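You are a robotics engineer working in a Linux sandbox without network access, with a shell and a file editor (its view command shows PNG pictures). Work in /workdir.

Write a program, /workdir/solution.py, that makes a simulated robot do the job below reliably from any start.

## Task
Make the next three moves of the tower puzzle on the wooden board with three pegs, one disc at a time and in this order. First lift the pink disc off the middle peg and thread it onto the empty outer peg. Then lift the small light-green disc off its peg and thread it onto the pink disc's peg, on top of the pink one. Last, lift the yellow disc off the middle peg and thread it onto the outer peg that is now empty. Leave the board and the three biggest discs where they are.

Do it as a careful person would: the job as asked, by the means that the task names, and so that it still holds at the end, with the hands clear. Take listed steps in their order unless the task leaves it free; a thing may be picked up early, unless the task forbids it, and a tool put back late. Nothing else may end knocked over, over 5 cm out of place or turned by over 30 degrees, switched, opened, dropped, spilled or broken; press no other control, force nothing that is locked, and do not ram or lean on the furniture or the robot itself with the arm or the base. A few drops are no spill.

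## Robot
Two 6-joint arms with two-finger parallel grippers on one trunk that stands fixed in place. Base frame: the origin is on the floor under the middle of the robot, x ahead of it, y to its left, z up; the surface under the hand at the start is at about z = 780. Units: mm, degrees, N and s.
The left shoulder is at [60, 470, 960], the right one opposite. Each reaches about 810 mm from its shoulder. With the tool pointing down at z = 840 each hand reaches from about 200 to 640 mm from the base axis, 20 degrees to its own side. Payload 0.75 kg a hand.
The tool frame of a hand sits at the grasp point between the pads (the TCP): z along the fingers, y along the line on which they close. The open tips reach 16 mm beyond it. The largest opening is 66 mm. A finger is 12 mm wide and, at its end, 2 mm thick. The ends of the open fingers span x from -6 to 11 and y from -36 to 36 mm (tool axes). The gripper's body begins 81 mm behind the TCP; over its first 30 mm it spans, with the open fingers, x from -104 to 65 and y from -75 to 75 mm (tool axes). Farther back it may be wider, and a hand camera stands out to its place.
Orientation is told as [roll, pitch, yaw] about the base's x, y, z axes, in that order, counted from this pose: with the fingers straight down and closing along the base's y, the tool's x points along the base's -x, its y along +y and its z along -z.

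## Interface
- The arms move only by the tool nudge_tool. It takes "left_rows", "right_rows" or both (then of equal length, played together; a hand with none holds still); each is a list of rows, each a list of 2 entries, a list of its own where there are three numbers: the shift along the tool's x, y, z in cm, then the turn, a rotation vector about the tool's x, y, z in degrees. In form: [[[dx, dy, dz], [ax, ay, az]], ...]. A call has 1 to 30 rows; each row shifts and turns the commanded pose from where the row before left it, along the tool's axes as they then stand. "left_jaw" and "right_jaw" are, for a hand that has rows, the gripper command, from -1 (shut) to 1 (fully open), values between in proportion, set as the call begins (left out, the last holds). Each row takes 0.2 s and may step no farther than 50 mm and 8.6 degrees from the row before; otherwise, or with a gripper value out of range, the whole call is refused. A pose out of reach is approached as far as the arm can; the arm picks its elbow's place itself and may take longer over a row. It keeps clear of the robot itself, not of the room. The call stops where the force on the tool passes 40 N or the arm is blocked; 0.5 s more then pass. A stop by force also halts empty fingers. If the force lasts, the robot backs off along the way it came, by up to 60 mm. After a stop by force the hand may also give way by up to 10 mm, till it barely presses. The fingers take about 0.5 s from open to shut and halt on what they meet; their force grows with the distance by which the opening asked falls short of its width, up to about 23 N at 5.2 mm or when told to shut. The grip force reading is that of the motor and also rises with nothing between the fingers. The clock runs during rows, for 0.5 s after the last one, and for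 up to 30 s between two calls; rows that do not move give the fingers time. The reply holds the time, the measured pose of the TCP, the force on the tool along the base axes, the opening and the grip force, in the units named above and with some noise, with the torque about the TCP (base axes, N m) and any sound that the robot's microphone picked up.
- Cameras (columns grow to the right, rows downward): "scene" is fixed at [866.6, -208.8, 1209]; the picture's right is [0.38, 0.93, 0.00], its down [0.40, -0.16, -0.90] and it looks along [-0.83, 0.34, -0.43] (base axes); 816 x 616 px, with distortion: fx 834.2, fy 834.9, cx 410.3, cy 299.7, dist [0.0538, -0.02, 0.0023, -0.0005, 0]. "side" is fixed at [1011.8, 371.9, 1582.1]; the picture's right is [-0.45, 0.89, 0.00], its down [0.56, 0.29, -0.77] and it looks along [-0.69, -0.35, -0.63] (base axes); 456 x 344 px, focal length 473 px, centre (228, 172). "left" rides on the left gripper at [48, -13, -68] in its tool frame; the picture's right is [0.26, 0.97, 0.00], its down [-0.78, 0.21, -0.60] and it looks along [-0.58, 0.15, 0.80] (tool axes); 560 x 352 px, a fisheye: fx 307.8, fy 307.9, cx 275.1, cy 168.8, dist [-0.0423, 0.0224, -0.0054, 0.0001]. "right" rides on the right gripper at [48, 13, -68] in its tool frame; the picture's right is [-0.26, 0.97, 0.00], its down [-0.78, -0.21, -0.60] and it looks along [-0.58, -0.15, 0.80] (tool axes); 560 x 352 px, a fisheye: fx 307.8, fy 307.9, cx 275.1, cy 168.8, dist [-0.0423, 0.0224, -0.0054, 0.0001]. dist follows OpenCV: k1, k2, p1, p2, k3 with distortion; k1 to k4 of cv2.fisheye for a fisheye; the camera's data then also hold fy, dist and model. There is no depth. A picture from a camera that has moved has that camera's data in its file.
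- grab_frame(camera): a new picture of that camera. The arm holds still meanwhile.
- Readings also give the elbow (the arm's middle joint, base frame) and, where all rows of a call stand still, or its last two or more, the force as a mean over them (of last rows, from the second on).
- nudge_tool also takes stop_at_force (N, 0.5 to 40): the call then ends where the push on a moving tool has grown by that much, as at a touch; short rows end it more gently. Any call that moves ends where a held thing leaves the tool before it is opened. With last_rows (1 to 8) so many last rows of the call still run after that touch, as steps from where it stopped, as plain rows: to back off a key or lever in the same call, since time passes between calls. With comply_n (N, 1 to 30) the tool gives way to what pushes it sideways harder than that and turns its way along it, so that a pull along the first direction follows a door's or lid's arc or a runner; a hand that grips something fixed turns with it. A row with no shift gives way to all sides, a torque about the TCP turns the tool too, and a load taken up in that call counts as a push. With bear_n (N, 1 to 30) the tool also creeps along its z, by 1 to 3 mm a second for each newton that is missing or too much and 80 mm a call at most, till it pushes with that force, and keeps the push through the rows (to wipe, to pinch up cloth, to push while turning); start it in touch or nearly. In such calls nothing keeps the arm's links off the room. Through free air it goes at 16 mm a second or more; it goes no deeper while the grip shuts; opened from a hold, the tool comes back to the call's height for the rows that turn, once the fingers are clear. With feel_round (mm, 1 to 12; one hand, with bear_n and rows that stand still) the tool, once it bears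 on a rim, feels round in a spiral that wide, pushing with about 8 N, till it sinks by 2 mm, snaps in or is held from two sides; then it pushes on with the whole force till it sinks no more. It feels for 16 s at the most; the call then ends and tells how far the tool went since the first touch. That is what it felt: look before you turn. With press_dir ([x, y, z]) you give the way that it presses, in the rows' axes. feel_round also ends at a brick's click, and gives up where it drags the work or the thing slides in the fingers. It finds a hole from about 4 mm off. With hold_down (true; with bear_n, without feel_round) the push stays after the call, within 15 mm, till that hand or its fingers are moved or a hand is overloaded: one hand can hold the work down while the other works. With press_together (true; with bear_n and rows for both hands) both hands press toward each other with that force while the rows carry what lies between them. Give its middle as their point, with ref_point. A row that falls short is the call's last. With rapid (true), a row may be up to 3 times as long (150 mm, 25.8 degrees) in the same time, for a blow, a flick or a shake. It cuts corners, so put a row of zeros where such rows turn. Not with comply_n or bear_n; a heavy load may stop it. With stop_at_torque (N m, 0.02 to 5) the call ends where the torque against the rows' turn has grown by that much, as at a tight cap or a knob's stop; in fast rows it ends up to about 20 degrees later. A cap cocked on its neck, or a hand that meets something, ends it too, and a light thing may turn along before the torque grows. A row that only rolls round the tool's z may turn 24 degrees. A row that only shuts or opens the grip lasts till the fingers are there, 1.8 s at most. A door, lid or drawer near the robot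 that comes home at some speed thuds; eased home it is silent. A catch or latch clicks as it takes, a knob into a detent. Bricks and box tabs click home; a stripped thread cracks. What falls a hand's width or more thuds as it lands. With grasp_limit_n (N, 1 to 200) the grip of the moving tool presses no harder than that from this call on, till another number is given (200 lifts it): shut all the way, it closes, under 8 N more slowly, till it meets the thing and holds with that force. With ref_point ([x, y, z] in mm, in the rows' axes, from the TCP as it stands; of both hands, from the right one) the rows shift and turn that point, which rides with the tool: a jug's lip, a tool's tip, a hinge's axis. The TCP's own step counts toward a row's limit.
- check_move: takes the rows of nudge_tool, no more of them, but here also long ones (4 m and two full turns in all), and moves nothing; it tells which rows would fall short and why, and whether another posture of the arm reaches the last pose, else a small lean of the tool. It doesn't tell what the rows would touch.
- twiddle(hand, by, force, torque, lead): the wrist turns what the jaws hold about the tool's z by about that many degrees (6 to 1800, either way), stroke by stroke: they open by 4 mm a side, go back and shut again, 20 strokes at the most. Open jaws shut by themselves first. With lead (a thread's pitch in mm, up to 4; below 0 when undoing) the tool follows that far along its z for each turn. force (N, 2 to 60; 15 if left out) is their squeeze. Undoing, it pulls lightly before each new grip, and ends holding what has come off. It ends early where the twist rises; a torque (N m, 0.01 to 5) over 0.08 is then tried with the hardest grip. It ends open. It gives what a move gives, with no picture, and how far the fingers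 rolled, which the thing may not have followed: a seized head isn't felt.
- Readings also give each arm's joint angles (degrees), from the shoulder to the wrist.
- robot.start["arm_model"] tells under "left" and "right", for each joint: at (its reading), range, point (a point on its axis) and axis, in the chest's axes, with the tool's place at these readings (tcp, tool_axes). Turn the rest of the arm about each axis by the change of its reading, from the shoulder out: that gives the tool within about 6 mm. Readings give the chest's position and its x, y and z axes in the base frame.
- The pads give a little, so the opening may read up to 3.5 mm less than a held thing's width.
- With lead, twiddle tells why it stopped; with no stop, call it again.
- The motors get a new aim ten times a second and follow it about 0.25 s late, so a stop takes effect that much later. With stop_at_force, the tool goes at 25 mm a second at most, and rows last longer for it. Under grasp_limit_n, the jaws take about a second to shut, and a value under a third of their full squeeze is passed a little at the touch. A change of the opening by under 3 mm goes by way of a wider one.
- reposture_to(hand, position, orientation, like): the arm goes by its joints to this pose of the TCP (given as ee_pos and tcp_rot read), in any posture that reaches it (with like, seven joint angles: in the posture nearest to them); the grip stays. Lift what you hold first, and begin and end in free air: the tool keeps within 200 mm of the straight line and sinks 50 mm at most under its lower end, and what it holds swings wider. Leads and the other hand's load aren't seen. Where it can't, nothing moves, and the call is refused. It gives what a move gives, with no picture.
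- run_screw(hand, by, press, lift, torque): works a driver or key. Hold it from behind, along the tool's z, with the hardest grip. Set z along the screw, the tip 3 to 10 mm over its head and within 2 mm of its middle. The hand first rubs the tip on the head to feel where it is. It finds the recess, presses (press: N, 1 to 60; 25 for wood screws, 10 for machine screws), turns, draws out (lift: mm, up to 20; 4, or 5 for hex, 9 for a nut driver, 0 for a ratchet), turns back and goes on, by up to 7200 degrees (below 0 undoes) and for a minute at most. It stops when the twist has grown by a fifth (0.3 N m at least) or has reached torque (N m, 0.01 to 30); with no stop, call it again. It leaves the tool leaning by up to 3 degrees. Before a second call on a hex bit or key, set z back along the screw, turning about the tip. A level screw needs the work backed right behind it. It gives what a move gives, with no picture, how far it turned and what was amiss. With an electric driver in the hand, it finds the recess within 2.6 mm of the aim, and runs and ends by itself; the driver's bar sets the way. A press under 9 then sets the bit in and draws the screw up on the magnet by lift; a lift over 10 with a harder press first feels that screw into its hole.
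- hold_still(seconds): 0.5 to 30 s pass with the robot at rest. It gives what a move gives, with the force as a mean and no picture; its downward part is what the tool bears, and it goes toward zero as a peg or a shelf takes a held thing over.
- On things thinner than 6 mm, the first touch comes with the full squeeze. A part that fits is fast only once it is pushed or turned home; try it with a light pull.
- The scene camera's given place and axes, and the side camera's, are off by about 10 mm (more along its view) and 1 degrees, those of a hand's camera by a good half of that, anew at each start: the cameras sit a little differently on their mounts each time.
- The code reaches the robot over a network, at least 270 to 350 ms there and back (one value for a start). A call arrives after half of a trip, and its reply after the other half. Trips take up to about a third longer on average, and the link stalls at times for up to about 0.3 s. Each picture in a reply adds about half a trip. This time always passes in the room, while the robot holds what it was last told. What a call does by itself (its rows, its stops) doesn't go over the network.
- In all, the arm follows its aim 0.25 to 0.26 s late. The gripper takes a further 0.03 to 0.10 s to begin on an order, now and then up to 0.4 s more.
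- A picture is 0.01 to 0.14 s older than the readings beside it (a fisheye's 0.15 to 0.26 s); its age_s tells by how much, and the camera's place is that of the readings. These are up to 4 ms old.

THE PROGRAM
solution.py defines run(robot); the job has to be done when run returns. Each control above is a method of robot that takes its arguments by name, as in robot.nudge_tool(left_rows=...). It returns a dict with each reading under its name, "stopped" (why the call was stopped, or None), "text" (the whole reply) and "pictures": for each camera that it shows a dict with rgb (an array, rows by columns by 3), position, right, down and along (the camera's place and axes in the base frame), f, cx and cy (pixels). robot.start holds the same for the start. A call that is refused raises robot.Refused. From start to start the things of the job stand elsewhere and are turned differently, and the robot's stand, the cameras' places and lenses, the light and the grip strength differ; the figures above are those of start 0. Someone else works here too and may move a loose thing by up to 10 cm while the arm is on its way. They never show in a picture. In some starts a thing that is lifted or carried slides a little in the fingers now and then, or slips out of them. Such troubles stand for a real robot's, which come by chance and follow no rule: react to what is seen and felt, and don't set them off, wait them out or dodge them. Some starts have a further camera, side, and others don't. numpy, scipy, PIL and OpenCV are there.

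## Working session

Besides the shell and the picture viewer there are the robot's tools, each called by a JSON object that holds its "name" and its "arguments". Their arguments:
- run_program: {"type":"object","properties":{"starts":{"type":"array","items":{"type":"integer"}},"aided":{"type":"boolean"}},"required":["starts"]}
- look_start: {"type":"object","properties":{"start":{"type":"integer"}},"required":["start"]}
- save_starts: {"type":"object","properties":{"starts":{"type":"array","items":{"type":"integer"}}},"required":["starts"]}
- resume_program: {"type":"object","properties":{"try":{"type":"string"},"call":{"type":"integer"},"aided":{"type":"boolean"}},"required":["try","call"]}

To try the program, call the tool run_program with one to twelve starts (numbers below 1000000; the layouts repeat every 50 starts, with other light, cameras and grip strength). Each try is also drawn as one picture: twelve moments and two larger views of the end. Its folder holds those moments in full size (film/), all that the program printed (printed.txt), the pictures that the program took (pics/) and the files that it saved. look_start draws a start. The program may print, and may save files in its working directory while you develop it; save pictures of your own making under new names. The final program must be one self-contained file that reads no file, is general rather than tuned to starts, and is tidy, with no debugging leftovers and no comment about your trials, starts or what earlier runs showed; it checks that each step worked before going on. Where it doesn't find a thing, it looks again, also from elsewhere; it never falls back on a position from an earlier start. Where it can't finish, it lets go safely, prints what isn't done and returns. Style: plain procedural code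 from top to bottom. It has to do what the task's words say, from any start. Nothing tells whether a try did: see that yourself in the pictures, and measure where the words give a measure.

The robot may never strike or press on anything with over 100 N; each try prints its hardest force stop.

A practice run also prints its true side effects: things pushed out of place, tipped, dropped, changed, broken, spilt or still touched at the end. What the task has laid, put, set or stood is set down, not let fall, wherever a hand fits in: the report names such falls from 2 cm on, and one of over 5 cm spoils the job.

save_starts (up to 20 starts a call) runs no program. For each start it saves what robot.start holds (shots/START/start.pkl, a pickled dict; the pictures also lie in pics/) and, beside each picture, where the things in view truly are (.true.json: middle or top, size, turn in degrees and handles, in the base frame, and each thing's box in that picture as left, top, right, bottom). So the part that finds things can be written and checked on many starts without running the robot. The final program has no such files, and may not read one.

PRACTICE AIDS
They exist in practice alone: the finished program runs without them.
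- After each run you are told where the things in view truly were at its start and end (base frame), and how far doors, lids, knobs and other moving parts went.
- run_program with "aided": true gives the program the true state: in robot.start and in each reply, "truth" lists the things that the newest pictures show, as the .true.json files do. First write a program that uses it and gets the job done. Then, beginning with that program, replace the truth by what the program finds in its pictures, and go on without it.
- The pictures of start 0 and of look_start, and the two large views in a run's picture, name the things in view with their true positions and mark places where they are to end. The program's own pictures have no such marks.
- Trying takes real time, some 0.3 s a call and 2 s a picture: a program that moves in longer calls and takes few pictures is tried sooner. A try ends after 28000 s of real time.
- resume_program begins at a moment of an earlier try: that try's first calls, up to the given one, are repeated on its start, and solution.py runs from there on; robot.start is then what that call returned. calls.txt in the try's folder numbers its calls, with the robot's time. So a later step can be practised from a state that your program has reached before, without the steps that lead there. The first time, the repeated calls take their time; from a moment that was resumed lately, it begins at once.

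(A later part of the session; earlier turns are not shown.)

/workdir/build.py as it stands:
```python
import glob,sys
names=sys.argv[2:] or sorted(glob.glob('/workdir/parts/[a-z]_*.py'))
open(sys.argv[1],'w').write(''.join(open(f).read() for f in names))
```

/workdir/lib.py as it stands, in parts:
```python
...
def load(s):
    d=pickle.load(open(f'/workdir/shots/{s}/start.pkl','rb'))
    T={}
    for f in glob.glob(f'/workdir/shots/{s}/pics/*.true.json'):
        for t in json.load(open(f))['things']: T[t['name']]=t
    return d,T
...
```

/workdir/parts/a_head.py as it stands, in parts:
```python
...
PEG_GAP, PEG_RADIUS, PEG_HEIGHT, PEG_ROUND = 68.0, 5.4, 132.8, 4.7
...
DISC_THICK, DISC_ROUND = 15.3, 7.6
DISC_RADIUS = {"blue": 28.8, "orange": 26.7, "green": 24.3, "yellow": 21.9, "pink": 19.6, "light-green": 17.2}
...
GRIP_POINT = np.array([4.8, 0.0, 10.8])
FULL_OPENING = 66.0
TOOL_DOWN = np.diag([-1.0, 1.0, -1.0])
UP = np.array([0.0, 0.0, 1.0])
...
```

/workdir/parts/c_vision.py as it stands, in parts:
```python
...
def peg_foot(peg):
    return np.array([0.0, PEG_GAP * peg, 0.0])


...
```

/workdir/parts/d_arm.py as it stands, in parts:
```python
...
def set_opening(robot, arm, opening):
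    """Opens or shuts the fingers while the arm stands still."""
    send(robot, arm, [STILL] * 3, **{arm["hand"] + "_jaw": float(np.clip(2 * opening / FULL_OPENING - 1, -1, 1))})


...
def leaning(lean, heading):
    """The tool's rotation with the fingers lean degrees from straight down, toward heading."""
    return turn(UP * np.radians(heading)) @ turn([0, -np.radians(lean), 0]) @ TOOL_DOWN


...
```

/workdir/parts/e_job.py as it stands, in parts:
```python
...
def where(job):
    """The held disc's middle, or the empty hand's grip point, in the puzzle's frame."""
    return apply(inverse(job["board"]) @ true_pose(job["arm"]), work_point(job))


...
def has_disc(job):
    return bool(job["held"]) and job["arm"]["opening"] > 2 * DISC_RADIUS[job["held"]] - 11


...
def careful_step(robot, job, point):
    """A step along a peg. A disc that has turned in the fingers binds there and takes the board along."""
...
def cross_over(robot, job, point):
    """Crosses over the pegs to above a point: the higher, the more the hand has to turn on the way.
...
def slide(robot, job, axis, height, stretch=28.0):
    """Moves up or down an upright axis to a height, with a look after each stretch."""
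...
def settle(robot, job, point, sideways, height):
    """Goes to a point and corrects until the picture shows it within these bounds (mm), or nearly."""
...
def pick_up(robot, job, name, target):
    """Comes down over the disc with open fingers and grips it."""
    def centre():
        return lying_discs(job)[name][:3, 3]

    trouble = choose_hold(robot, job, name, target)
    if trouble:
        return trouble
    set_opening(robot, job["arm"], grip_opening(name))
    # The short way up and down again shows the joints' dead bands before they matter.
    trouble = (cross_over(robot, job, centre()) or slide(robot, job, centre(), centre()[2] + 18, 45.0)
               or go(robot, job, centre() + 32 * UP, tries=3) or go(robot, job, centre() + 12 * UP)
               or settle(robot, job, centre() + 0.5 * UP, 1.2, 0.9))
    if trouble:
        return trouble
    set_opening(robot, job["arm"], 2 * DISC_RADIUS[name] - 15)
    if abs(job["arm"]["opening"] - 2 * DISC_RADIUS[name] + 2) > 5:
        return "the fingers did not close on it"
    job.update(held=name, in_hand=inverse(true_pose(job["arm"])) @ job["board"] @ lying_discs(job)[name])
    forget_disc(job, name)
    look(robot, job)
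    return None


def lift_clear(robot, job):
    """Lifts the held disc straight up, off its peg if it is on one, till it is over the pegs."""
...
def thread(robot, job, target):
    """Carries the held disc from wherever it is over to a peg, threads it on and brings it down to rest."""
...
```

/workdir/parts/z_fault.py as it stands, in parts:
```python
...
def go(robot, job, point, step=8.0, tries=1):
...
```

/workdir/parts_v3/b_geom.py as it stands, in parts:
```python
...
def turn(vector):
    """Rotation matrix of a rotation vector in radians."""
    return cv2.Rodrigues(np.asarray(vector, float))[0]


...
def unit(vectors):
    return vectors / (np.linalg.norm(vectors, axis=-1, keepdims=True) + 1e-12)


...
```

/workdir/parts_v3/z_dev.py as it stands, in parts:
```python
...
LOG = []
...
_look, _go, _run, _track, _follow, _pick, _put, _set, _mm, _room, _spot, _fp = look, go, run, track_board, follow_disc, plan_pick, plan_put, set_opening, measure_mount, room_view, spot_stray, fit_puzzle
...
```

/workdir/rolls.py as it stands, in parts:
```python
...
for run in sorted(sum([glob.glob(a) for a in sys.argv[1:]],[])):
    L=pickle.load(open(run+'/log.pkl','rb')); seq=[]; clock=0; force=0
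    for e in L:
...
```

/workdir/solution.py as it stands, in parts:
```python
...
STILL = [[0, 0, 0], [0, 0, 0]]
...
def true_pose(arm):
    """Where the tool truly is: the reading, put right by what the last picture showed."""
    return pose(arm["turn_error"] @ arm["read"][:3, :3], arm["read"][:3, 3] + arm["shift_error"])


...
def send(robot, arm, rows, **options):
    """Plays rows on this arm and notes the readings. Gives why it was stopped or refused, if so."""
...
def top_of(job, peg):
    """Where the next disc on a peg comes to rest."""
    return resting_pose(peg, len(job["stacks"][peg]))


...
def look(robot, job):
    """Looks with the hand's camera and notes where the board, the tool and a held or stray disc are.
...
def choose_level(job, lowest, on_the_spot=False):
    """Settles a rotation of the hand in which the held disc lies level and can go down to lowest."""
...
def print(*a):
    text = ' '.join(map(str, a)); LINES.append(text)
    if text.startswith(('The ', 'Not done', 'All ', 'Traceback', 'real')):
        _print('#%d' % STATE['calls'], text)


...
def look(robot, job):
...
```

```bash
cd /workdir && rm parts/z_fault.py && cp -r parts parts_v4 && cat > mkresume.py <<'E'
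# practice only: solution.py that continues from a logged look; body of the experiment is read from a file
import sys,pickle,base64,glob,zlib
run,call,body=sys.argv[1],int(sys.argv[2]),open(sys.argv[3]).read()
L=pickle.load(open(run+'/log.pkl','rb'))
snap=[e[1] for e in L if e[0]=='look' and e[2]==call][0]
src=''.join(open(f).read() for f in sorted(glob.glob('/workdir/parts/[a-z]_*.py')))
src+='''

import base64, zlib
def _run(robot):
    job, arm = pickle.loads(zlib.decompress(base64.b64decode(%r)))
    arm["shots"] = [None] * 6
    job["arm"] = arm; job["arms"] = [arm, dict(arm)]
    send(robot, arm, [STILL])
    look(robot, job)
    experiment(robot, job, arm)

''' % base64.b64encode(zlib.compress(pickle.dumps(snap))).decode() + body
src=src.replace("if text.startswith(('The ', 'Not done', 'All ', 'Traceback', 'real')):","if True:")
open('solution.py','w').write(src)
E
cat > exp1.py <<'E'
def experiment(robot, job, arm):
    for _ in range(3):
        print(send(robot, arm, [STILL] * 15)); look(robot, job)
    job["rotation"] = true_pose(arm)[:3, :3]
    for p in ([-20, 68, 180], [-20, 30, 180], [-20, 68, 165]):
        go(robot, job, np.array(p, float), 30.0); look(robot, job)
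    choose_level(job, top_of(job, 1)[:3, 3], True)
    go(robot, job, np.array([-20, 68, 165.0])); look(robot, job)
E
python3 mkresume.py runs/011_start21 130 exp1.py
```

```text
(no output)
```

{"name": "resume_program", "arguments": {"try": "011_start21", "call": 130, "aided": true}}

```text
start 21: the program ran to its end; ended at 207 s after 16 calls; force stops 0; side effects: disc lime was dropped, not set down; picture: runs/012_start21/film.png
truly, at the start (base frame, mm): pink disc middle [421.0, -131.0, 861.0], turned -22.0 degrees; left peg top [424.0, -63.0, 792.0], turned -92.0 degrees; small green disc middle [418.0, -199.0, 800.0], turned -90.0 degrees; yellow disc middle [421.0, -132.0, 846.0], turned -39.0 degrees; right peg top [418.0, -199.0, 792.0], turned -92.0 degrees; large green disc middle [421.0, -131.0, 831.0], turned -56.0 degrees; orange disc middle [421.0, -131.0, 815.0], turned -73.0 degrees; blue disc middle [421.0, -132.0, 800.0], turned -90.0 degrees; wooden peg board middle [421.0, -131.0, 852.0], turned -92.0 degrees; terminal cover middle [553.0, 217.0, 816.0], turned to -0.0 degrees (shut 0.0, open 85.0); mains cord middle [673.0, -121.0, 783.0]; red stop button middle [580.0, 323.0, 869.0], slid to 0.0 (shut 0.0, open 4.0); power unit middle [623.0, 264.0, 818.0], turned -90.0 degrees
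truly, at the end (base frame, mm): 
truly, parts that move: terminal cover turns from 0 (shut) to 85 (open) degrees: -0 at the start, -0 to -0 on the way, -0 at the end; red stop button slides from 0 (shut) to 4 (open) mm: 0 at the start, 0 to 0 on the way, 0 at the end
#2   #2 n1 q1.00 p1.00/165 at[-19.8  68.9 158.8] d[-5.7 -0.8 -0. ] D1.00 tilt[10.5 14.4] hand[ 4.5 -0.3  8.2] w31.3  P(425,-64,800)/0 S(406,-61,950)/18 Y(422,-132,846)/0 W(422,-131,852)/0-94.0 S(406,-61,951)/18
#3 None
#4   #4 n1 q0.99 p0.99/161 at[-19.4  69.6 160.7] d[0.1 0.1 0.1] D0.98 tilt[10.4 14.2] hand[ 4.5 -0.3  8.1] w31.3  S(407,-60,953)/18
#5 None
#6   #6 n1 q1.00 p1.00/158 at[-19.1  70.  162. ] d[-0.2  0.  -0.1] D0.98 tilt[10.4 14. ] hand[ 4.5 -0.3  8.1] w31.3  S(407,-60,954)/18
#7 None
#8   #8 n1 q1.00 p1.00/155 at[-18.9  70.2 163.2] d[-0.1 -0.   0.2] D0.98 tilt[10.4 13.8] hand[ 4.5 -0.3  8.1] w31.3  S(407,-60,955)/18
#9 go [-20.  68. 180.] [ 0.   0.3 -5.1] 
#10   #10 n1 q1.00 p1.00/119 at[-19.8  68.  174.7] d[ 0.1 -0.2 -0.2] D1.00 tilt[10.4 14.2] hand[ 4.4 -0.3  8.2] w31.3  S(406,-62,967)/18
#11   !! #11 nudge_tool stopped in row 4 (right hand): the held thing left the tool; the commanded pose is now the measured one ['heard: thud', 'stopped in row 4 (right hand): the held thing left the tool; the commanded pose is now the measured one']
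#11 go [-20.  30. 180.] [ 1.  16.   0.1] stopped in row 4 (right hand): the held thing left the tool; the commanded pose is now the measured one
#12   #12 n1 q0.66 p1.00/81 at[-18.9  47.  180.2] d[0.1 1.  0. ] D0.00! tilt[10.1 13.6] hand[ 4.4 -0.3  8.2] w18.9  S(182,11,60)/135
#13 go [-20.  68. 165.] [ 0.6  2.  -8.4] 
#14   #14 n1 q0.82 p1.00/169 at[-19.6  69.2 156.8] d[-0.2 -0.7  0.2] D0.00! tilt[10.7 14.4] hand[ 4.4 -0.3  8.2] w18.9  S(188,0,54)/180
#14 PLAN put 4.7 lean 58 heading -20 roll 17
#15 go [-20.  68. 165.] [-0.3  0.4 -2.2] 
#16   #16 n1 q0.83 p0.99/169 at[-19.2  68.1 163.5] d[ 1.1 -0.3  0.7] D0.00! tilt[-0.2 -0.2] hand[ 4.4 -0.3  8.2] w18.9 
#16 real time 31
```

```bash
cd /workdir && grep -n -A3 "^jaw 24.2" runs/011_start5/trace.txt | cut -c1-160; cat > exp2.py <<'E'
def shake(robot, job, arm, n):
    job["rotation"] = true_pose(arm)[:3, :3]
    for i in range(n):
        for p in ([-10, 68, 175], [-30, -68, 175], [-10, 0, 160]):
            r = _go(robot, job, np.array(p, float), 40.0)
        look(robot, job)
        if not has_disc(job): return

def experiment(robot, job, arm):
    lift_clear(robot, job)
    shake(robot, job, arm, 5)
    job["rotation"] = level = leaning(40, 0)
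    choose_level(job, top_of(job, 0)[:3, 3], True); level = job["rotation"]
    cross_over(robot, job, peg_foot(0)); settle(robot, job, UP * (PEG_HEIGHT + 14), 1.0, 3.0); slide(robot, job, peg_foot(0), 90)
    send(robot, arm, [STILL] * 5, left_jaw=2 * 38.7 / 66 - 1); look(robot, job)
    for deg in (15, 24, 30):
        job["rotation"] = turn(np.radians(deg) * unit(np.cross(level[:, 1], UP))) @ level
        go(robot, job, UP * 90); look(robot, job)
    set_opening(robot, arm, 24.2); look(robot, job)
    choose_level(job, where(job), True); lift_clear(robot, job)
    shake(robot, job, arm, 5)
E
c=$(grep -A1 "^jaw 24.2" runs/011_start5/trace.txt | tail -1 | sed 's/^ *#\([0-9]*\).*/\1/'); echo $c; python3 mkresume.py runs/011_start5 $c exp2.py
```

```text
19:jaw 24.2 -> 37.5 33.3 t 32.6
20-  #21 n1 q0.98 p0.98/231 at[-0.8  0.3 69. ] d[0.2 0.2 0.1] D1.00 tilt[0.8 0.7] hand[ 4.1  0.2 10.2] w37.5  P(349,75,861)/0 Y(350,75,846)/0
21-go [ 0.  0. 75.] [-0.4  0.7 -0.7] 
22-go [  0.    0.  102.2] [ 0.7  0.4 -0.4] 
21
```

{"name": "resume_program", "arguments": {"try": "011_start5", "call": 21, "aided": true}}

```text
start 5: the program ran to its end; ended at 110 s after 59 calls; force stops 0; side effects: none; picture: runs/013_start5/film.png
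truly, at the start (base frame, mm): pink disc middle [350.0, 75.0, 861.0], turned -22.0 degrees; left peg top [353.0, 143.0, 792.0], turned -92.0 degrees; small green disc middle [347.0, 7.0, 800.0], turned -90.0 degrees; yellow disc middle [351.0, 75.0, 846.0], turned -39.0 degrees; right peg top [347.0, 7.0, 792.0], turned -92.0 degrees; large green disc middle [350.0, 75.0, 831.0], turned -56.0 degrees; orange disc middle [350.0, 75.0, 815.0], turned -73.0 degrees; blue disc middle [350.0, 74.0, 800.0], turned -90.0 degrees; wooden peg board middle [350.0, 75.0, 852.0], turned -92.0 degrees; terminal cover middle [553.0, 317.0, 816.0], turned to -0.0 degrees (shut 0.0, open 85.0); mains cord middle [673.0, -21.0, 783.0]; power unit middle [623.0, 364.0, 818.0], turned -90.0 degrees; black capacitor middle [685.0, 408.0, 863.0], turned -90.0 degrees
truly, at the end (base frame, mm): pink disc middle [356.0, 74.0, 861.0], turned -20.0 degrees; left peg top [358.0, 140.0, 792.0], turned -93.0 degrees; small green disc middle [351.0, 5.0, 800.0], turned -91.0 degrees; yellow disc middle [356.0, 72.0, 846.0], turned -39.0 degrees; right peg top [352.0, 4.0, 792.0], turned -93.0 degrees; large green disc middle [355.0, 72.0, 831.0], turned -56.0 degrees; orange disc middle [356.0, 73.0, 815.0], turned -73.0 degrees; blue disc middle [355.0, 72.0, 800.0], turned -90.0 degrees; wooden peg board middle [355.0, 72.0, 852.0], turned -93.0 degrees; terminal cover middle [553.0, 317.0, 816.0], turned to -0.0 degrees (shut 0.0, open 85.0); mains cord middle [673.0, -21.0, 783.0]; red stop button middle [580.0, 423.0, 869.0], slid to 0.0 (shut 0.0, open 4.0); power unit middle [623.0, 364.0, 818.0], turned -90.0 degrees
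truly, parts that move: terminal cover turns from 0 (shut) to 85 (open) degrees: -0 at the start, -0 to -0 on the way, -0 at the end; red stop button slides from 0 (shut) to 4 (open) mm: 0 at the start, 0 to 0 on the way, 0 at the end
  0.3] hand[ 4.   0.1 10.2] w37.5  P(340,75,951)/0
#27   #27 n1 q1.00 p1.00/105 at[-10.8   0.5 158.8] d[-0.1 -0.1 -0.4] D1.00 tilt[-0.5  0.7] hand[ 4.   0.1 10.2] w37.5  P(340,76,951)/1
#31   #31 n1 q1.00 p1.00/105 at[ -9.5  -0.1 158.5] d[0.1 0.1 0.2] D1.00 tilt[-0.5  0.7] hand[ 3.9  0.1 10.2] w37.5  P(341,75,951)/1
#31 PLAN put 0.0 lean 50 heading -0 roll 1
#33 go [-12.   -0.3 157.8] [ 0.5  0.3 -0.2] 
#34   #34 n1 q0.99 p1.00/109 at[-11.6  -0.1 157.6] d[-0.1 -0.1  0. ] D0.98 tilt[-0.1 -0. ] hand[ 3.9  0.1 10.2] w37.5  P(339,75,950)/0
#35 go [  0.    0.  146.8] [1.  0.9 0.6] 
#36   #36 n1 q0.99 p1.00/126 at[  1.2   1.1 147.2] d[ 0.   0.2 -0.1] D0.98 tilt[ 0.1 -0.1] hand[ 3.8  0.2 10.4] w37.5  P(351,76,939)/1
#37 go [  0.    0.  146.8] [ 0.6  0.2 -0.2] 
#38   #38 n1 q1.00 p1.00/132 at[  0.3   0.1 146.5] d[-0.1 -0.  -0.2] D1.00 tilt[0.1 0. ] hand[ 3.9  0.1 10.3] w37.5  P(350,75,939)/0
#39 go [  0.    0.  127.7] [0.  0.8 0.8] 
#40   #40 n1 q1.00 p0.99/177 at[ -0.4   0.3 127.6] d[-0.3 -0.4 -0.8] D1.00 tilt[ 0.5 -0.1] hand[ 4.   0.1 10.1] w37.5  P(350,75,919)/1
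#41 go [  0.    0.  108.8] [-0.2 -0.3  0.2] 
#42   #42 n1 q0.99 p0.99/212 at[ -0.5  -0.5 109.5] d[-0.3 -0.2  0.5] D1.00 tilt[ 0.7 -0.2] hand[ 4.   0.1 10.1] w37.5  P(350,75,901)/1
#43 go [ 0.  0. 90.] [ 0.3 -0.4  0.6] 
#44   #44 n1 q0.99 p0.99/237 at[ 0.2 -0.6 90. ] d[-0.2 -0.2 -0.6] D1.00 tilt[-0.   0.1] hand[ 4.   0.1 10.2] w37.5  P(350,74,882)/0
#46   #46 n1 q0.76 p0.92/235 at[ 0.   0.1 87.6] d[-0.2 -0.1 -0.1] D1.00! tilt[-0.2  0.2] hand[17.9 -0.6 22.5] w38.4  P(350,74,861)/0
#47 go [ 0.  0. 90.] [-0.2 -0.3 -1.5] 
#48   #48 n1 q0.73 p0.92/234 at[ 1.4  0.3 89.2] d[1.6 0.5 0.7] D1.00! tilt[-0.2 -0. ] hand[19.3 -6.  21.7] w38.4 
#49 go [ 0.  0. 90.] [0.8 0.1 0.3] 
#50   #50 n1 q0.75 p0.92/240 at[ 1.1 -0.2 90.1] d[ 0.3 -0.2 -0.2] D1.00! tilt[0.3 0.1] hand[19.6 -6.7 22.4] w38.4  P(351,77,861)/0
#51 go [ 0.  0. 90.] [ 0.4 -2.1  1. ] 
#52   #52 n1 q0.72 p0.87/214 at[ 0.9 -2.2 91. ] d[ 0.5 -0.1 -0. ] D0.98! tilt[-0.6 -0.5] hand[20.2 -7.6 23.5] w38.4 
#53 jaw 24.2 -> 24.4 0.1 t 101.0
#54   #54 n1 q0.80 p0.88/203 at[-3.8  1.2 91.3] d[-4.8  3.4  0. ] D1.00! tilt[0.3 0.7] hand[ 15.7 -10.8  25.8] w24.4  P(356,73,861)/0 S(351,4,800)/0 Y(356,71,846)/0 W(355,72,852)/0-92.0
#54 PLAN put 9.2 lean 50 heading -0 roll 0
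#59   #59 n1 q0.71 p1.00/112 at[-11.    0.2 159.8] d[0.2 0.  0.8] D0.00! tilt[  0.5 -31.4] hand[ 4.   0.1 10.2] w24.4  P(356,74,861)/0 S(351,5,800)/0 Y(356,72,846)/0 W(355,72,852)/0-93.0
#59 real time 107
```

```bash
cd /workdir && python3 - <<'E'
s=open('exp2.py').read()
s=s[:s.index('def experiment')]+'''def experiment(robot, job, arm):
    level = job["rotation"]
    go(robot, job, UP * 80); go(robot, job, UP * 100)
    send(robot, arm, [STILL] * 8, left_jaw=-1, grasp_limit_n=1.5); look(robot, job)
    for deg in (15, 24, 32):
        job["rotation"] = turn(np.radians(deg) * unit(np.cross(level[:, 1], UP))) @ level
        go(robot, job, UP * 100); look(robot, job)
    send(robot, arm, [STILL] * 8, left_jaw=2 * 24.2 / 66 - 1, grasp_limit_n=200); look(robot, job)
    choose_level(job, where(job), True); careful_step(robot, job, where(job)); lift_clear(robot, job)
    shake(robot, job, arm, 4)
'''
open('exp2.py','w').write(s)
E
python3 mkresume.py runs/011_start5 21 exp2.py
```

```text
(no output)
```

{"name": "resume_program", "arguments": {"try": "011_start5", "call": 21, "aided": true}}

```text
start 5: the program ran to its end; ended at 64 s after 23 calls; force stops 0; side effects: none; picture: runs/014_start5/film.png
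truly, at the start (base frame, mm): pink disc middle [350.0, 75.0, 861.0], turned -22.0 degrees; left peg top [353.0, 143.0, 792.0], turned -92.0 degrees; small green disc middle [347.0, 7.0, 800.0], turned -90.0 degrees; yellow disc middle [351.0, 75.0, 846.0], turned -39.0 degrees; right peg top [347.0, 7.0, 792.0], turned -92.0 degrees; large green disc middle [350.0, 75.0, 831.0], turned -56.0 degrees; orange disc middle [350.0, 75.0, 815.0], turned -73.0 degrees; blue disc middle [350.0, 74.0, 800.0], turned -90.0 degrees; wooden peg board middle [350.0, 75.0, 852.0], turned -92.0 degrees; terminal cover middle [553.0, 317.0, 816.0], turned to -0.0 degrees (shut 0.0, open 85.0); mains cord middle [673.0, -21.0, 783.0]; power unit middle [623.0, 364.0, 818.0], turned -90.0 degrees; black capacitor middle [685.0, 408.0, 863.0], turned -90.0 degrees
truly, at the end (base frame, mm): pink disc middle [365.0, 71.0, 861.0], turned -109.0 degrees; left peg top [366.0, 140.0, 792.0], turned -91.0 degrees; small green disc middle [363.0, 3.0, 800.0], turned -85.0 degrees; yellow disc middle [366.0, 70.0, 846.0], turned -38.0 degrees; right peg top [364.0, 4.0, 792.0], turned -91.0 degrees; large green disc middle [366.0, 70.0, 831.0], turned -55.0 degrees; orange disc middle [365.0, 71.0, 815.0], turned -72.0 degrees; blue disc middle [364.0, 70.0, 800.0], turned -89.0 degrees; wooden peg board middle [365.0, 72.0, 852.0], turned -91.0 degrees; terminal cover middle [553.0, 317.0, 816.0], turned to -0.0 degrees (shut 0.0, open 85.0); mains cord middle [673.0, -21.0, 783.0]; red stop button middle [580.0, 423.0, 869.0], slid to 0.0 (shut 0.0, open 4.0)
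truly, parts that move: terminal cover turns from 0 (shut) to 85 (open) degrees: -0 at the start, -0 to -0 on the way, -0 at the end; red stop button slides from 0 (shut) to 4 (open) mm: 0 at the start, 0 to 0 on the way, 0 at the end
   #2 n1 q0.98 p0.99/231 at[-0.6  0.4 69. ] d[0.3 0.  0.3] D1.00 tilt[0.9 0.7] hand[ 4.   0.3 10.3] w37.5  P(349,75,861)/0 S(347,7,800)/0 Y(350,75,846)/0 W(350,75,852)/0-92.0 Y(351,75,846)/0
#3 go [ 0.  0. 80.] [-0.1 -0.2 -0. ] 
#4 go [  0.   0. 100.] [-0.6  0.4 -1.1] 
#6   #6 n1 q0.99 p0.98/224 at[  0.4   0.3 101.9] d[0.6 0.4 0.6] D1.00 tilt[-0.6  0.5] hand[ 4.2  0.1 10.1] w38.6  P(351,75,894)/1
#7 go [  0.   0. 100.] [ 0.1 -0.2  0.4] 
#8   #8 n1 q1.00 p1.00/227 at[  0.6   0.2 101.1] d[1.1 0.5 0.3] D1.00 tilt[  3.6 -10.8] hand[4.3 0.1 9.3] w38.4  P(351,75,893)/11 Y(351,74,846)/0
#9   !! #9 nudge_tool stopped in row 3 (left hand): the held thing left the tool; the commanded pose is now the measured one ['stopped in row 3 (left hand): the held thing left the tool; the commanded pose is now the measured one']
#9 go [  0.   0. 100.] [ 0.2 -1.6  0.2] stopped in row 3 (left hand): the held thing left the tool; the commanded pose is now the measured one
#10   #10 n1 q0.85 p0.94/212 at[-0.8  0.7 93.2] d[ 0.1 -2.5 -0.1] D1.00 tilt[4.3 9.2] hand[11.3  1.8 13.9] w31.7  P(350,78,885)/11 S(348,9,800)/0 Y(351,76,846)/0 W(351,77,852)/0-92.0
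#11 go [  0.   0. 100.] [-1.2  1.2 -3.5] 
#12   #12 n1 q0.99 p0.98/210 at[-0.4  1.7 94.3] d[-0.8  1.9 -3.2] D1.00 tilt[2.9 1.5] hand[ 9.1  1.2 13.9] w32.7  P(351,77,890)/6 S(348,10,802)/2 Y(352,75,849)/2 W(351,76,856)/2-92.0
#14   #14 n1 q0.96 p0.93/203 at[-0.2  0.1 97.4] d[-1.5  1.4  1.6] D1.00 tilt[ 3.1 13.9] hand[ 5.1  0.3 12.7] w28.8  P(353,74,891)/14 S(353,7,801)/1 Y(353,75,848)/1 W(353,74,854)/1-88.0
#14 PLAN put 2.1 lean 66 heading -0 roll 46
#15 go [-0.2  0.1 97.4] [ 0.6 -3.6  5. ] 
#16   #16 n1 q0.95 p0.94/173 at[-1.   0.3 98.5] d[-1.5  5.8 -5.7] D0.98 tilt[ 2.3 10.9] hand[ 2.8  0.  11.2] w28.3  P(354,69,898)/7 S(355,7,802)/4 Y(355,72,853)/4 W(355,71,859)/4-89.0
#17 go [-1.   0.3 93.3] [ 2.  -3.5  8.4] 
#18 go [  0.    0.  107.7] [-0.7  3.1 -4.8] 
#19   !! #19 nudge_tool stopped in row 1 (left hand): the held thing left the tool; the commanded pose is now the measured one ['stopped in row 1 (left hand): the held thing left the tool; the commanded pose is now the measured one']
#19 go [  0.    0.  130.4] [ -0.6   3.8 -26.8] stopped in row 1 (left hand): the held thing left the tool; the commanded pose is now the measured one
#23   #23 n1 q0.68 p1.00/92 at[-17.4  -2.5 166.1] d[-8.5 -1.5  7.4] D0.00! tilt[ 3.6 -0.9] hand[ 2.8  0.  11.2] w23.9  P(365,71,861)/0 S(363,3,800)/0 Y(366,70,846)/0 W(365,72,852)/0-91.0
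#23 real time 71
```

```bash
cd /workdir && cat > exp1.py <<'E'
def experiment(robot, job, arm):
    print(send(robot, arm, [STILL] * 6, right_jaw=-1, grasp_limit_n=8), LOG[-1][2]["right_gripper_force"]); look(robot, job)
    choose_level(job, top_of(job, 1)[:3, 3], True)
    print(settle(robot, job, peg_foot(1) + UP * (PEG_HEIGHT + 14), 1.0, 3.0)); look(robot, job)
    if has_disc(job): print(thread(robot, job, 1))
E
python3 mkresume.py runs/011_start21 130 exp1.py
```

```text
(no output)
```

{"name": "resume_program", "arguments": {"try": "011_start21", "call": 130, "aided": true}}

```text
start 21: the program ran to its end; ended at 216 s after 30 calls; force stops 0; side effects: disc pink is still touched; disc lime is still touched; picture: runs/015_start21/film.png
truly, at the start (base frame, mm): pink disc middle [421.0, -131.0, 861.0], turned -22.0 degrees; left peg top [424.0, -63.0, 792.0], turned -92.0 degrees; small green disc middle [418.0, -199.0, 800.0], turned -90.0 degrees; yellow disc middle [421.0, -132.0, 846.0], turned -39.0 degrees; right peg top [418.0, -199.0, 792.0], turned -92.0 degrees; large green disc middle [421.0, -131.0, 831.0], turned -56.0 degrees; orange disc middle [421.0, -131.0, 815.0], turned -73.0 degrees; blue disc middle [421.0, -132.0, 800.0], turned -90.0 degrees; wooden peg board middle [421.0, -131.0, 852.0], turned -92.0 degrees; terminal cover middle [553.0, 217.0, 816.0], turned to -0.0 degrees (shut 0.0, open 85.0); mains cord middle [673.0, -121.0, 783.0]; red stop button middle [580.0, 323.0, 869.0], slid to 0.0 (shut 0.0, open 4.0); power unit middle [623.0, 264.0, 818.0], turned -90.0 degrees
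truly, at the end (base frame, mm): pink disc middle [427.0, -60.0, 800.0], turned -42.0 degrees; left peg top [428.0, -60.0, 792.0], turned -94.0 degrees; small green disc middle [429.0, -62.0, 819.0], turned -131.0 degrees; yellow disc middle [424.0, -128.0, 846.0], turned -42.0 degrees; right peg top [418.0, -196.0, 792.0], turned -94.0 degrees; large green disc middle [423.0, -128.0, 831.0], turned -59.0 degrees; orange disc middle [424.0, -127.0, 815.0], turned -75.0 degrees; blue disc middle [423.0, -128.0, 800.0], turned -92.0 degrees; wooden peg board middle [423.0, -128.0, 852.0], turned -94.0 degrees; mains cord middle [673.0, -121.0, 783.0]; terminal cover middle [553.0, 217.0, 816.0], turned to -0.0 degrees (shut 0.0, open 85.0); red stop button middle [580.0, 323.0, 869.0], slid to 0.0 (shut 0.0, open 4.0); power unit middle [623.0, 264.0, 818.0], turned -90.0 degrees; servo plug middle [660.0, 431.0, 821.0], turned -8.0 degrees; small grey parts bag middle [642.0, 411.0, 786.0]; servo drive middle [667.0, 481.0, 819.0], turned -98.0 degrees
truly, parts that move: terminal cover turns from 0 (shut) to 85 (open) degrees: -0 at the start, -0 to -0 on the way, -0 at the end; red stop button slides from 0 (shut) to 4 (open) mm: 0 at the start, 0 to 0 on the way, 0 at the end
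 0.2 -1.9] 
#6   #6 n1 q0.99 p0.99/185 at[  3.8  68.4 146. ] d[1.1 0.3 1.2] D0.98 tilt[ 0.7 -1.1] hand[ 4.5 -0.4  8.2] w31.7  S(430,-63,938)/1
#7 go [  0.   68.  146.8] [ 1.3 -1.3 -2.4] 
#8   #8 n1 q0.99 p0.99/184 at[  0.9  66.9 144.4] d[-0.1 -0.  -0. ] D1.00 tilt[ 1.1 -0.4] hand[ 4.6 -0.2  7.9] w31.7  S(427,-64,937)/1
#9 go [  0.   68.  146.8] [ 0.3 -1.1 -2. ] 
#10   #10 n1 q0.99 p0.99/184 at[  0.4  66.8 144.7] d[ 0.  0. -0.] D0.98 tilt[ 1.3 -0.4] hand[ 4.6 -0.3  7.9] w31.7  S(426,-64,937)/1
#10 None
#11   #11 n1 q0.99 p0.99/184 at[  0.2  66.9 144.8] d[-0.1 -0.   0.1] D1.00 tilt[ 1.2 -0.5] hand[ 4.7 -0.3  7.8] w31.7 
#12 PLAN put 0.7 lean 60 heading -25 roll 17
#13 go [-11.7  70.6 157.8] [ 0.5  0.5 -0.5] 
#14   #14 n1 q0.99 p0.99/172 at[-12.2  71.  157.4] d[-1.1 -0.   0.1] D1.00 tilt[-0.   0.1] hand[ 4.6 -0.3  7.8] w31.7  S(414,-60,949)/0
#14 PLAN put 0.7 lean 60 heading -25 roll 17
#15 go [  0.   68.  146.8] [ 0.7 -0.1 -1.3] 
#16   #16 n1 q1.00 p1.00/177 at[  0.9  68.4 145.4] d[ 0.2  0.4 -0.1] D1.00 tilt[-0.2  0.5] hand[ 4.6 -0.2  7.9] w31.7  S(427,-63,937)/1
#17 go [  0.   68.  124.8] [-0.6 -0.2  0.8] 
#18   #18 n1 q1.00 p1.00/148 at[ -0.2  67.5 126.1] d[ 0.3 -0.2  0.5] D1.00 tilt[ 0.2 -0.1] hand[ 4.6 -0.3  7.9] w31.7  S(426,-64,918)/0
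#19 go [  0.   68.  102.8] [-1.3 -1.6 -1. ] 
#20   #20 n1 q0.99 p1.00/161 at[ -1.1  66.7 101.4] d[ 0.1  0.4 -0.4] D0.94 tilt[-0.1  0.2] hand[ 4.5 -0.3  8.1] w31.7  S(425,-64,893)/1
#21 go [ 0.  68.  78.6] [0.5 2.2 1.4] 
#22   #22 n1 q0.99 p1.00/158 at[ 0.6 69.6 80.6] d[-0.2 -0.5  0.6] D0.92 tilt[-0.2 -0.1] hand[ 4.4 -0.3  8.3] w31.7  P(425,-63,800)/0 S(427,-61,873)/1 Y(423,-131,846)/0 W(422,-130,852)/0-94.0
#23 go [ 0.  68.  56.8] [ 1.5  1.3 -0.5] 
#24   #24 n1 q0.99 p1.00/170 at[ 1.3 67.4 56.3] d[-0.7 -1.8 -0. ] D1.00 tilt[-0.2  0.2] hand[ 4.2 -0.3  8.6] w31.7  P(426,-61,800)/0 S(428,-61,848)/0 Y(423,-129,846)/0 W(422,-129,852)/0-94.0
#25 go [ 0. 68. 33.] [1.4 1.9 4. ] 
#26   #26 n1 q0.98 p1.00/123 at[ 0.6 69.3 37. ] d[-0.7 -0.7  0.1] D1.00 tilt[-0.5 -0.3] hand[ 4.3 -0.3  8.5] w31.7  P(427,-60,800)/0 S(428,-58,829)/1 Y(424,-128,846)/0 W(423,-128,852)/0-94.0
#27 go [ 0. 68. 33.] [ 0.7 -0.1  1.4] 
#28   #28 n1 q0.99 p1.00/115 at[ 0.4 67.9 34.6] d[-0.2 -0.1  0.2] D1.00 tilt[-0.2  0.2] hand[ 4.4 -0.3  8.3] w31.7  S(428,-60,827)/1
#29 go [ 0.  68.  27.9] [ 1.  -2.2 -0.9] 
#30   #30 n1 q0.96 p1.00/90 at[ 1.1 66.  26.8] d[ 0.1  0.2 -0.1] D1.00 tilt[0.3 0.7] hand[ 4.3 -0.3  8.4] w31.7  S(429,-62,819)/1
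#30 None
#30 real time 70
```

```bash
cd /workdir && python3 - <<'E'
def sub(path,old,new):
    s=open(path).read(); assert s.count(old)==1,(path,old[:40],s.count(old)); open(path,'w').write(s.replace(old,new))
sub('parts/a_head.py','FULL_OPENING = 66.0','FULL_OPENING, GRIP_FORCE = 66.0, 8.0')
sub('parts/d_arm.py','''    """Opens or shuts the fingers while the arm stands still."""
    send(robot, arm, [STILL] * 3, **{arm["hand"] + "_jaw": float(np.clip(2 * opening / FULL_OPENING - 1, -1, 1))})
''','''    """Opens or shuts the fingers while the arm stands still. They grip gently: a hard squeeze can expel a round rim."""
    send(robot, arm, [STILL] * 3, grasp_limit_n=GRIP_FORCE, **{arm["hand"] + "_jaw": 2 * opening / FULL_OPENING - 1})
''')
sub('parts/e_job.py','''job["arm"]["opening"] > 2 * DISC_RADIUS[job["held"]] - 11''','''job["arm"]["opening"] > DISC_THICK - 3''')
sub('parts/e_job.py','''    set_opening(robot, job["arm"], 2 * DISC_RADIUS[name] - 15)
    if abs(job["arm"]["opening"] - 2 * DISC_RADIUS[name] + 2) > 5:''','''    set_opening(robot, job["arm"], 0.0)
    if abs(job["arm"]["opening"] - 2 * DISC_RADIUS[name] + 1) > 5:''')
E
python3 build.py solution.py && python3 -c "import solution"
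```

```text
(no output)
```

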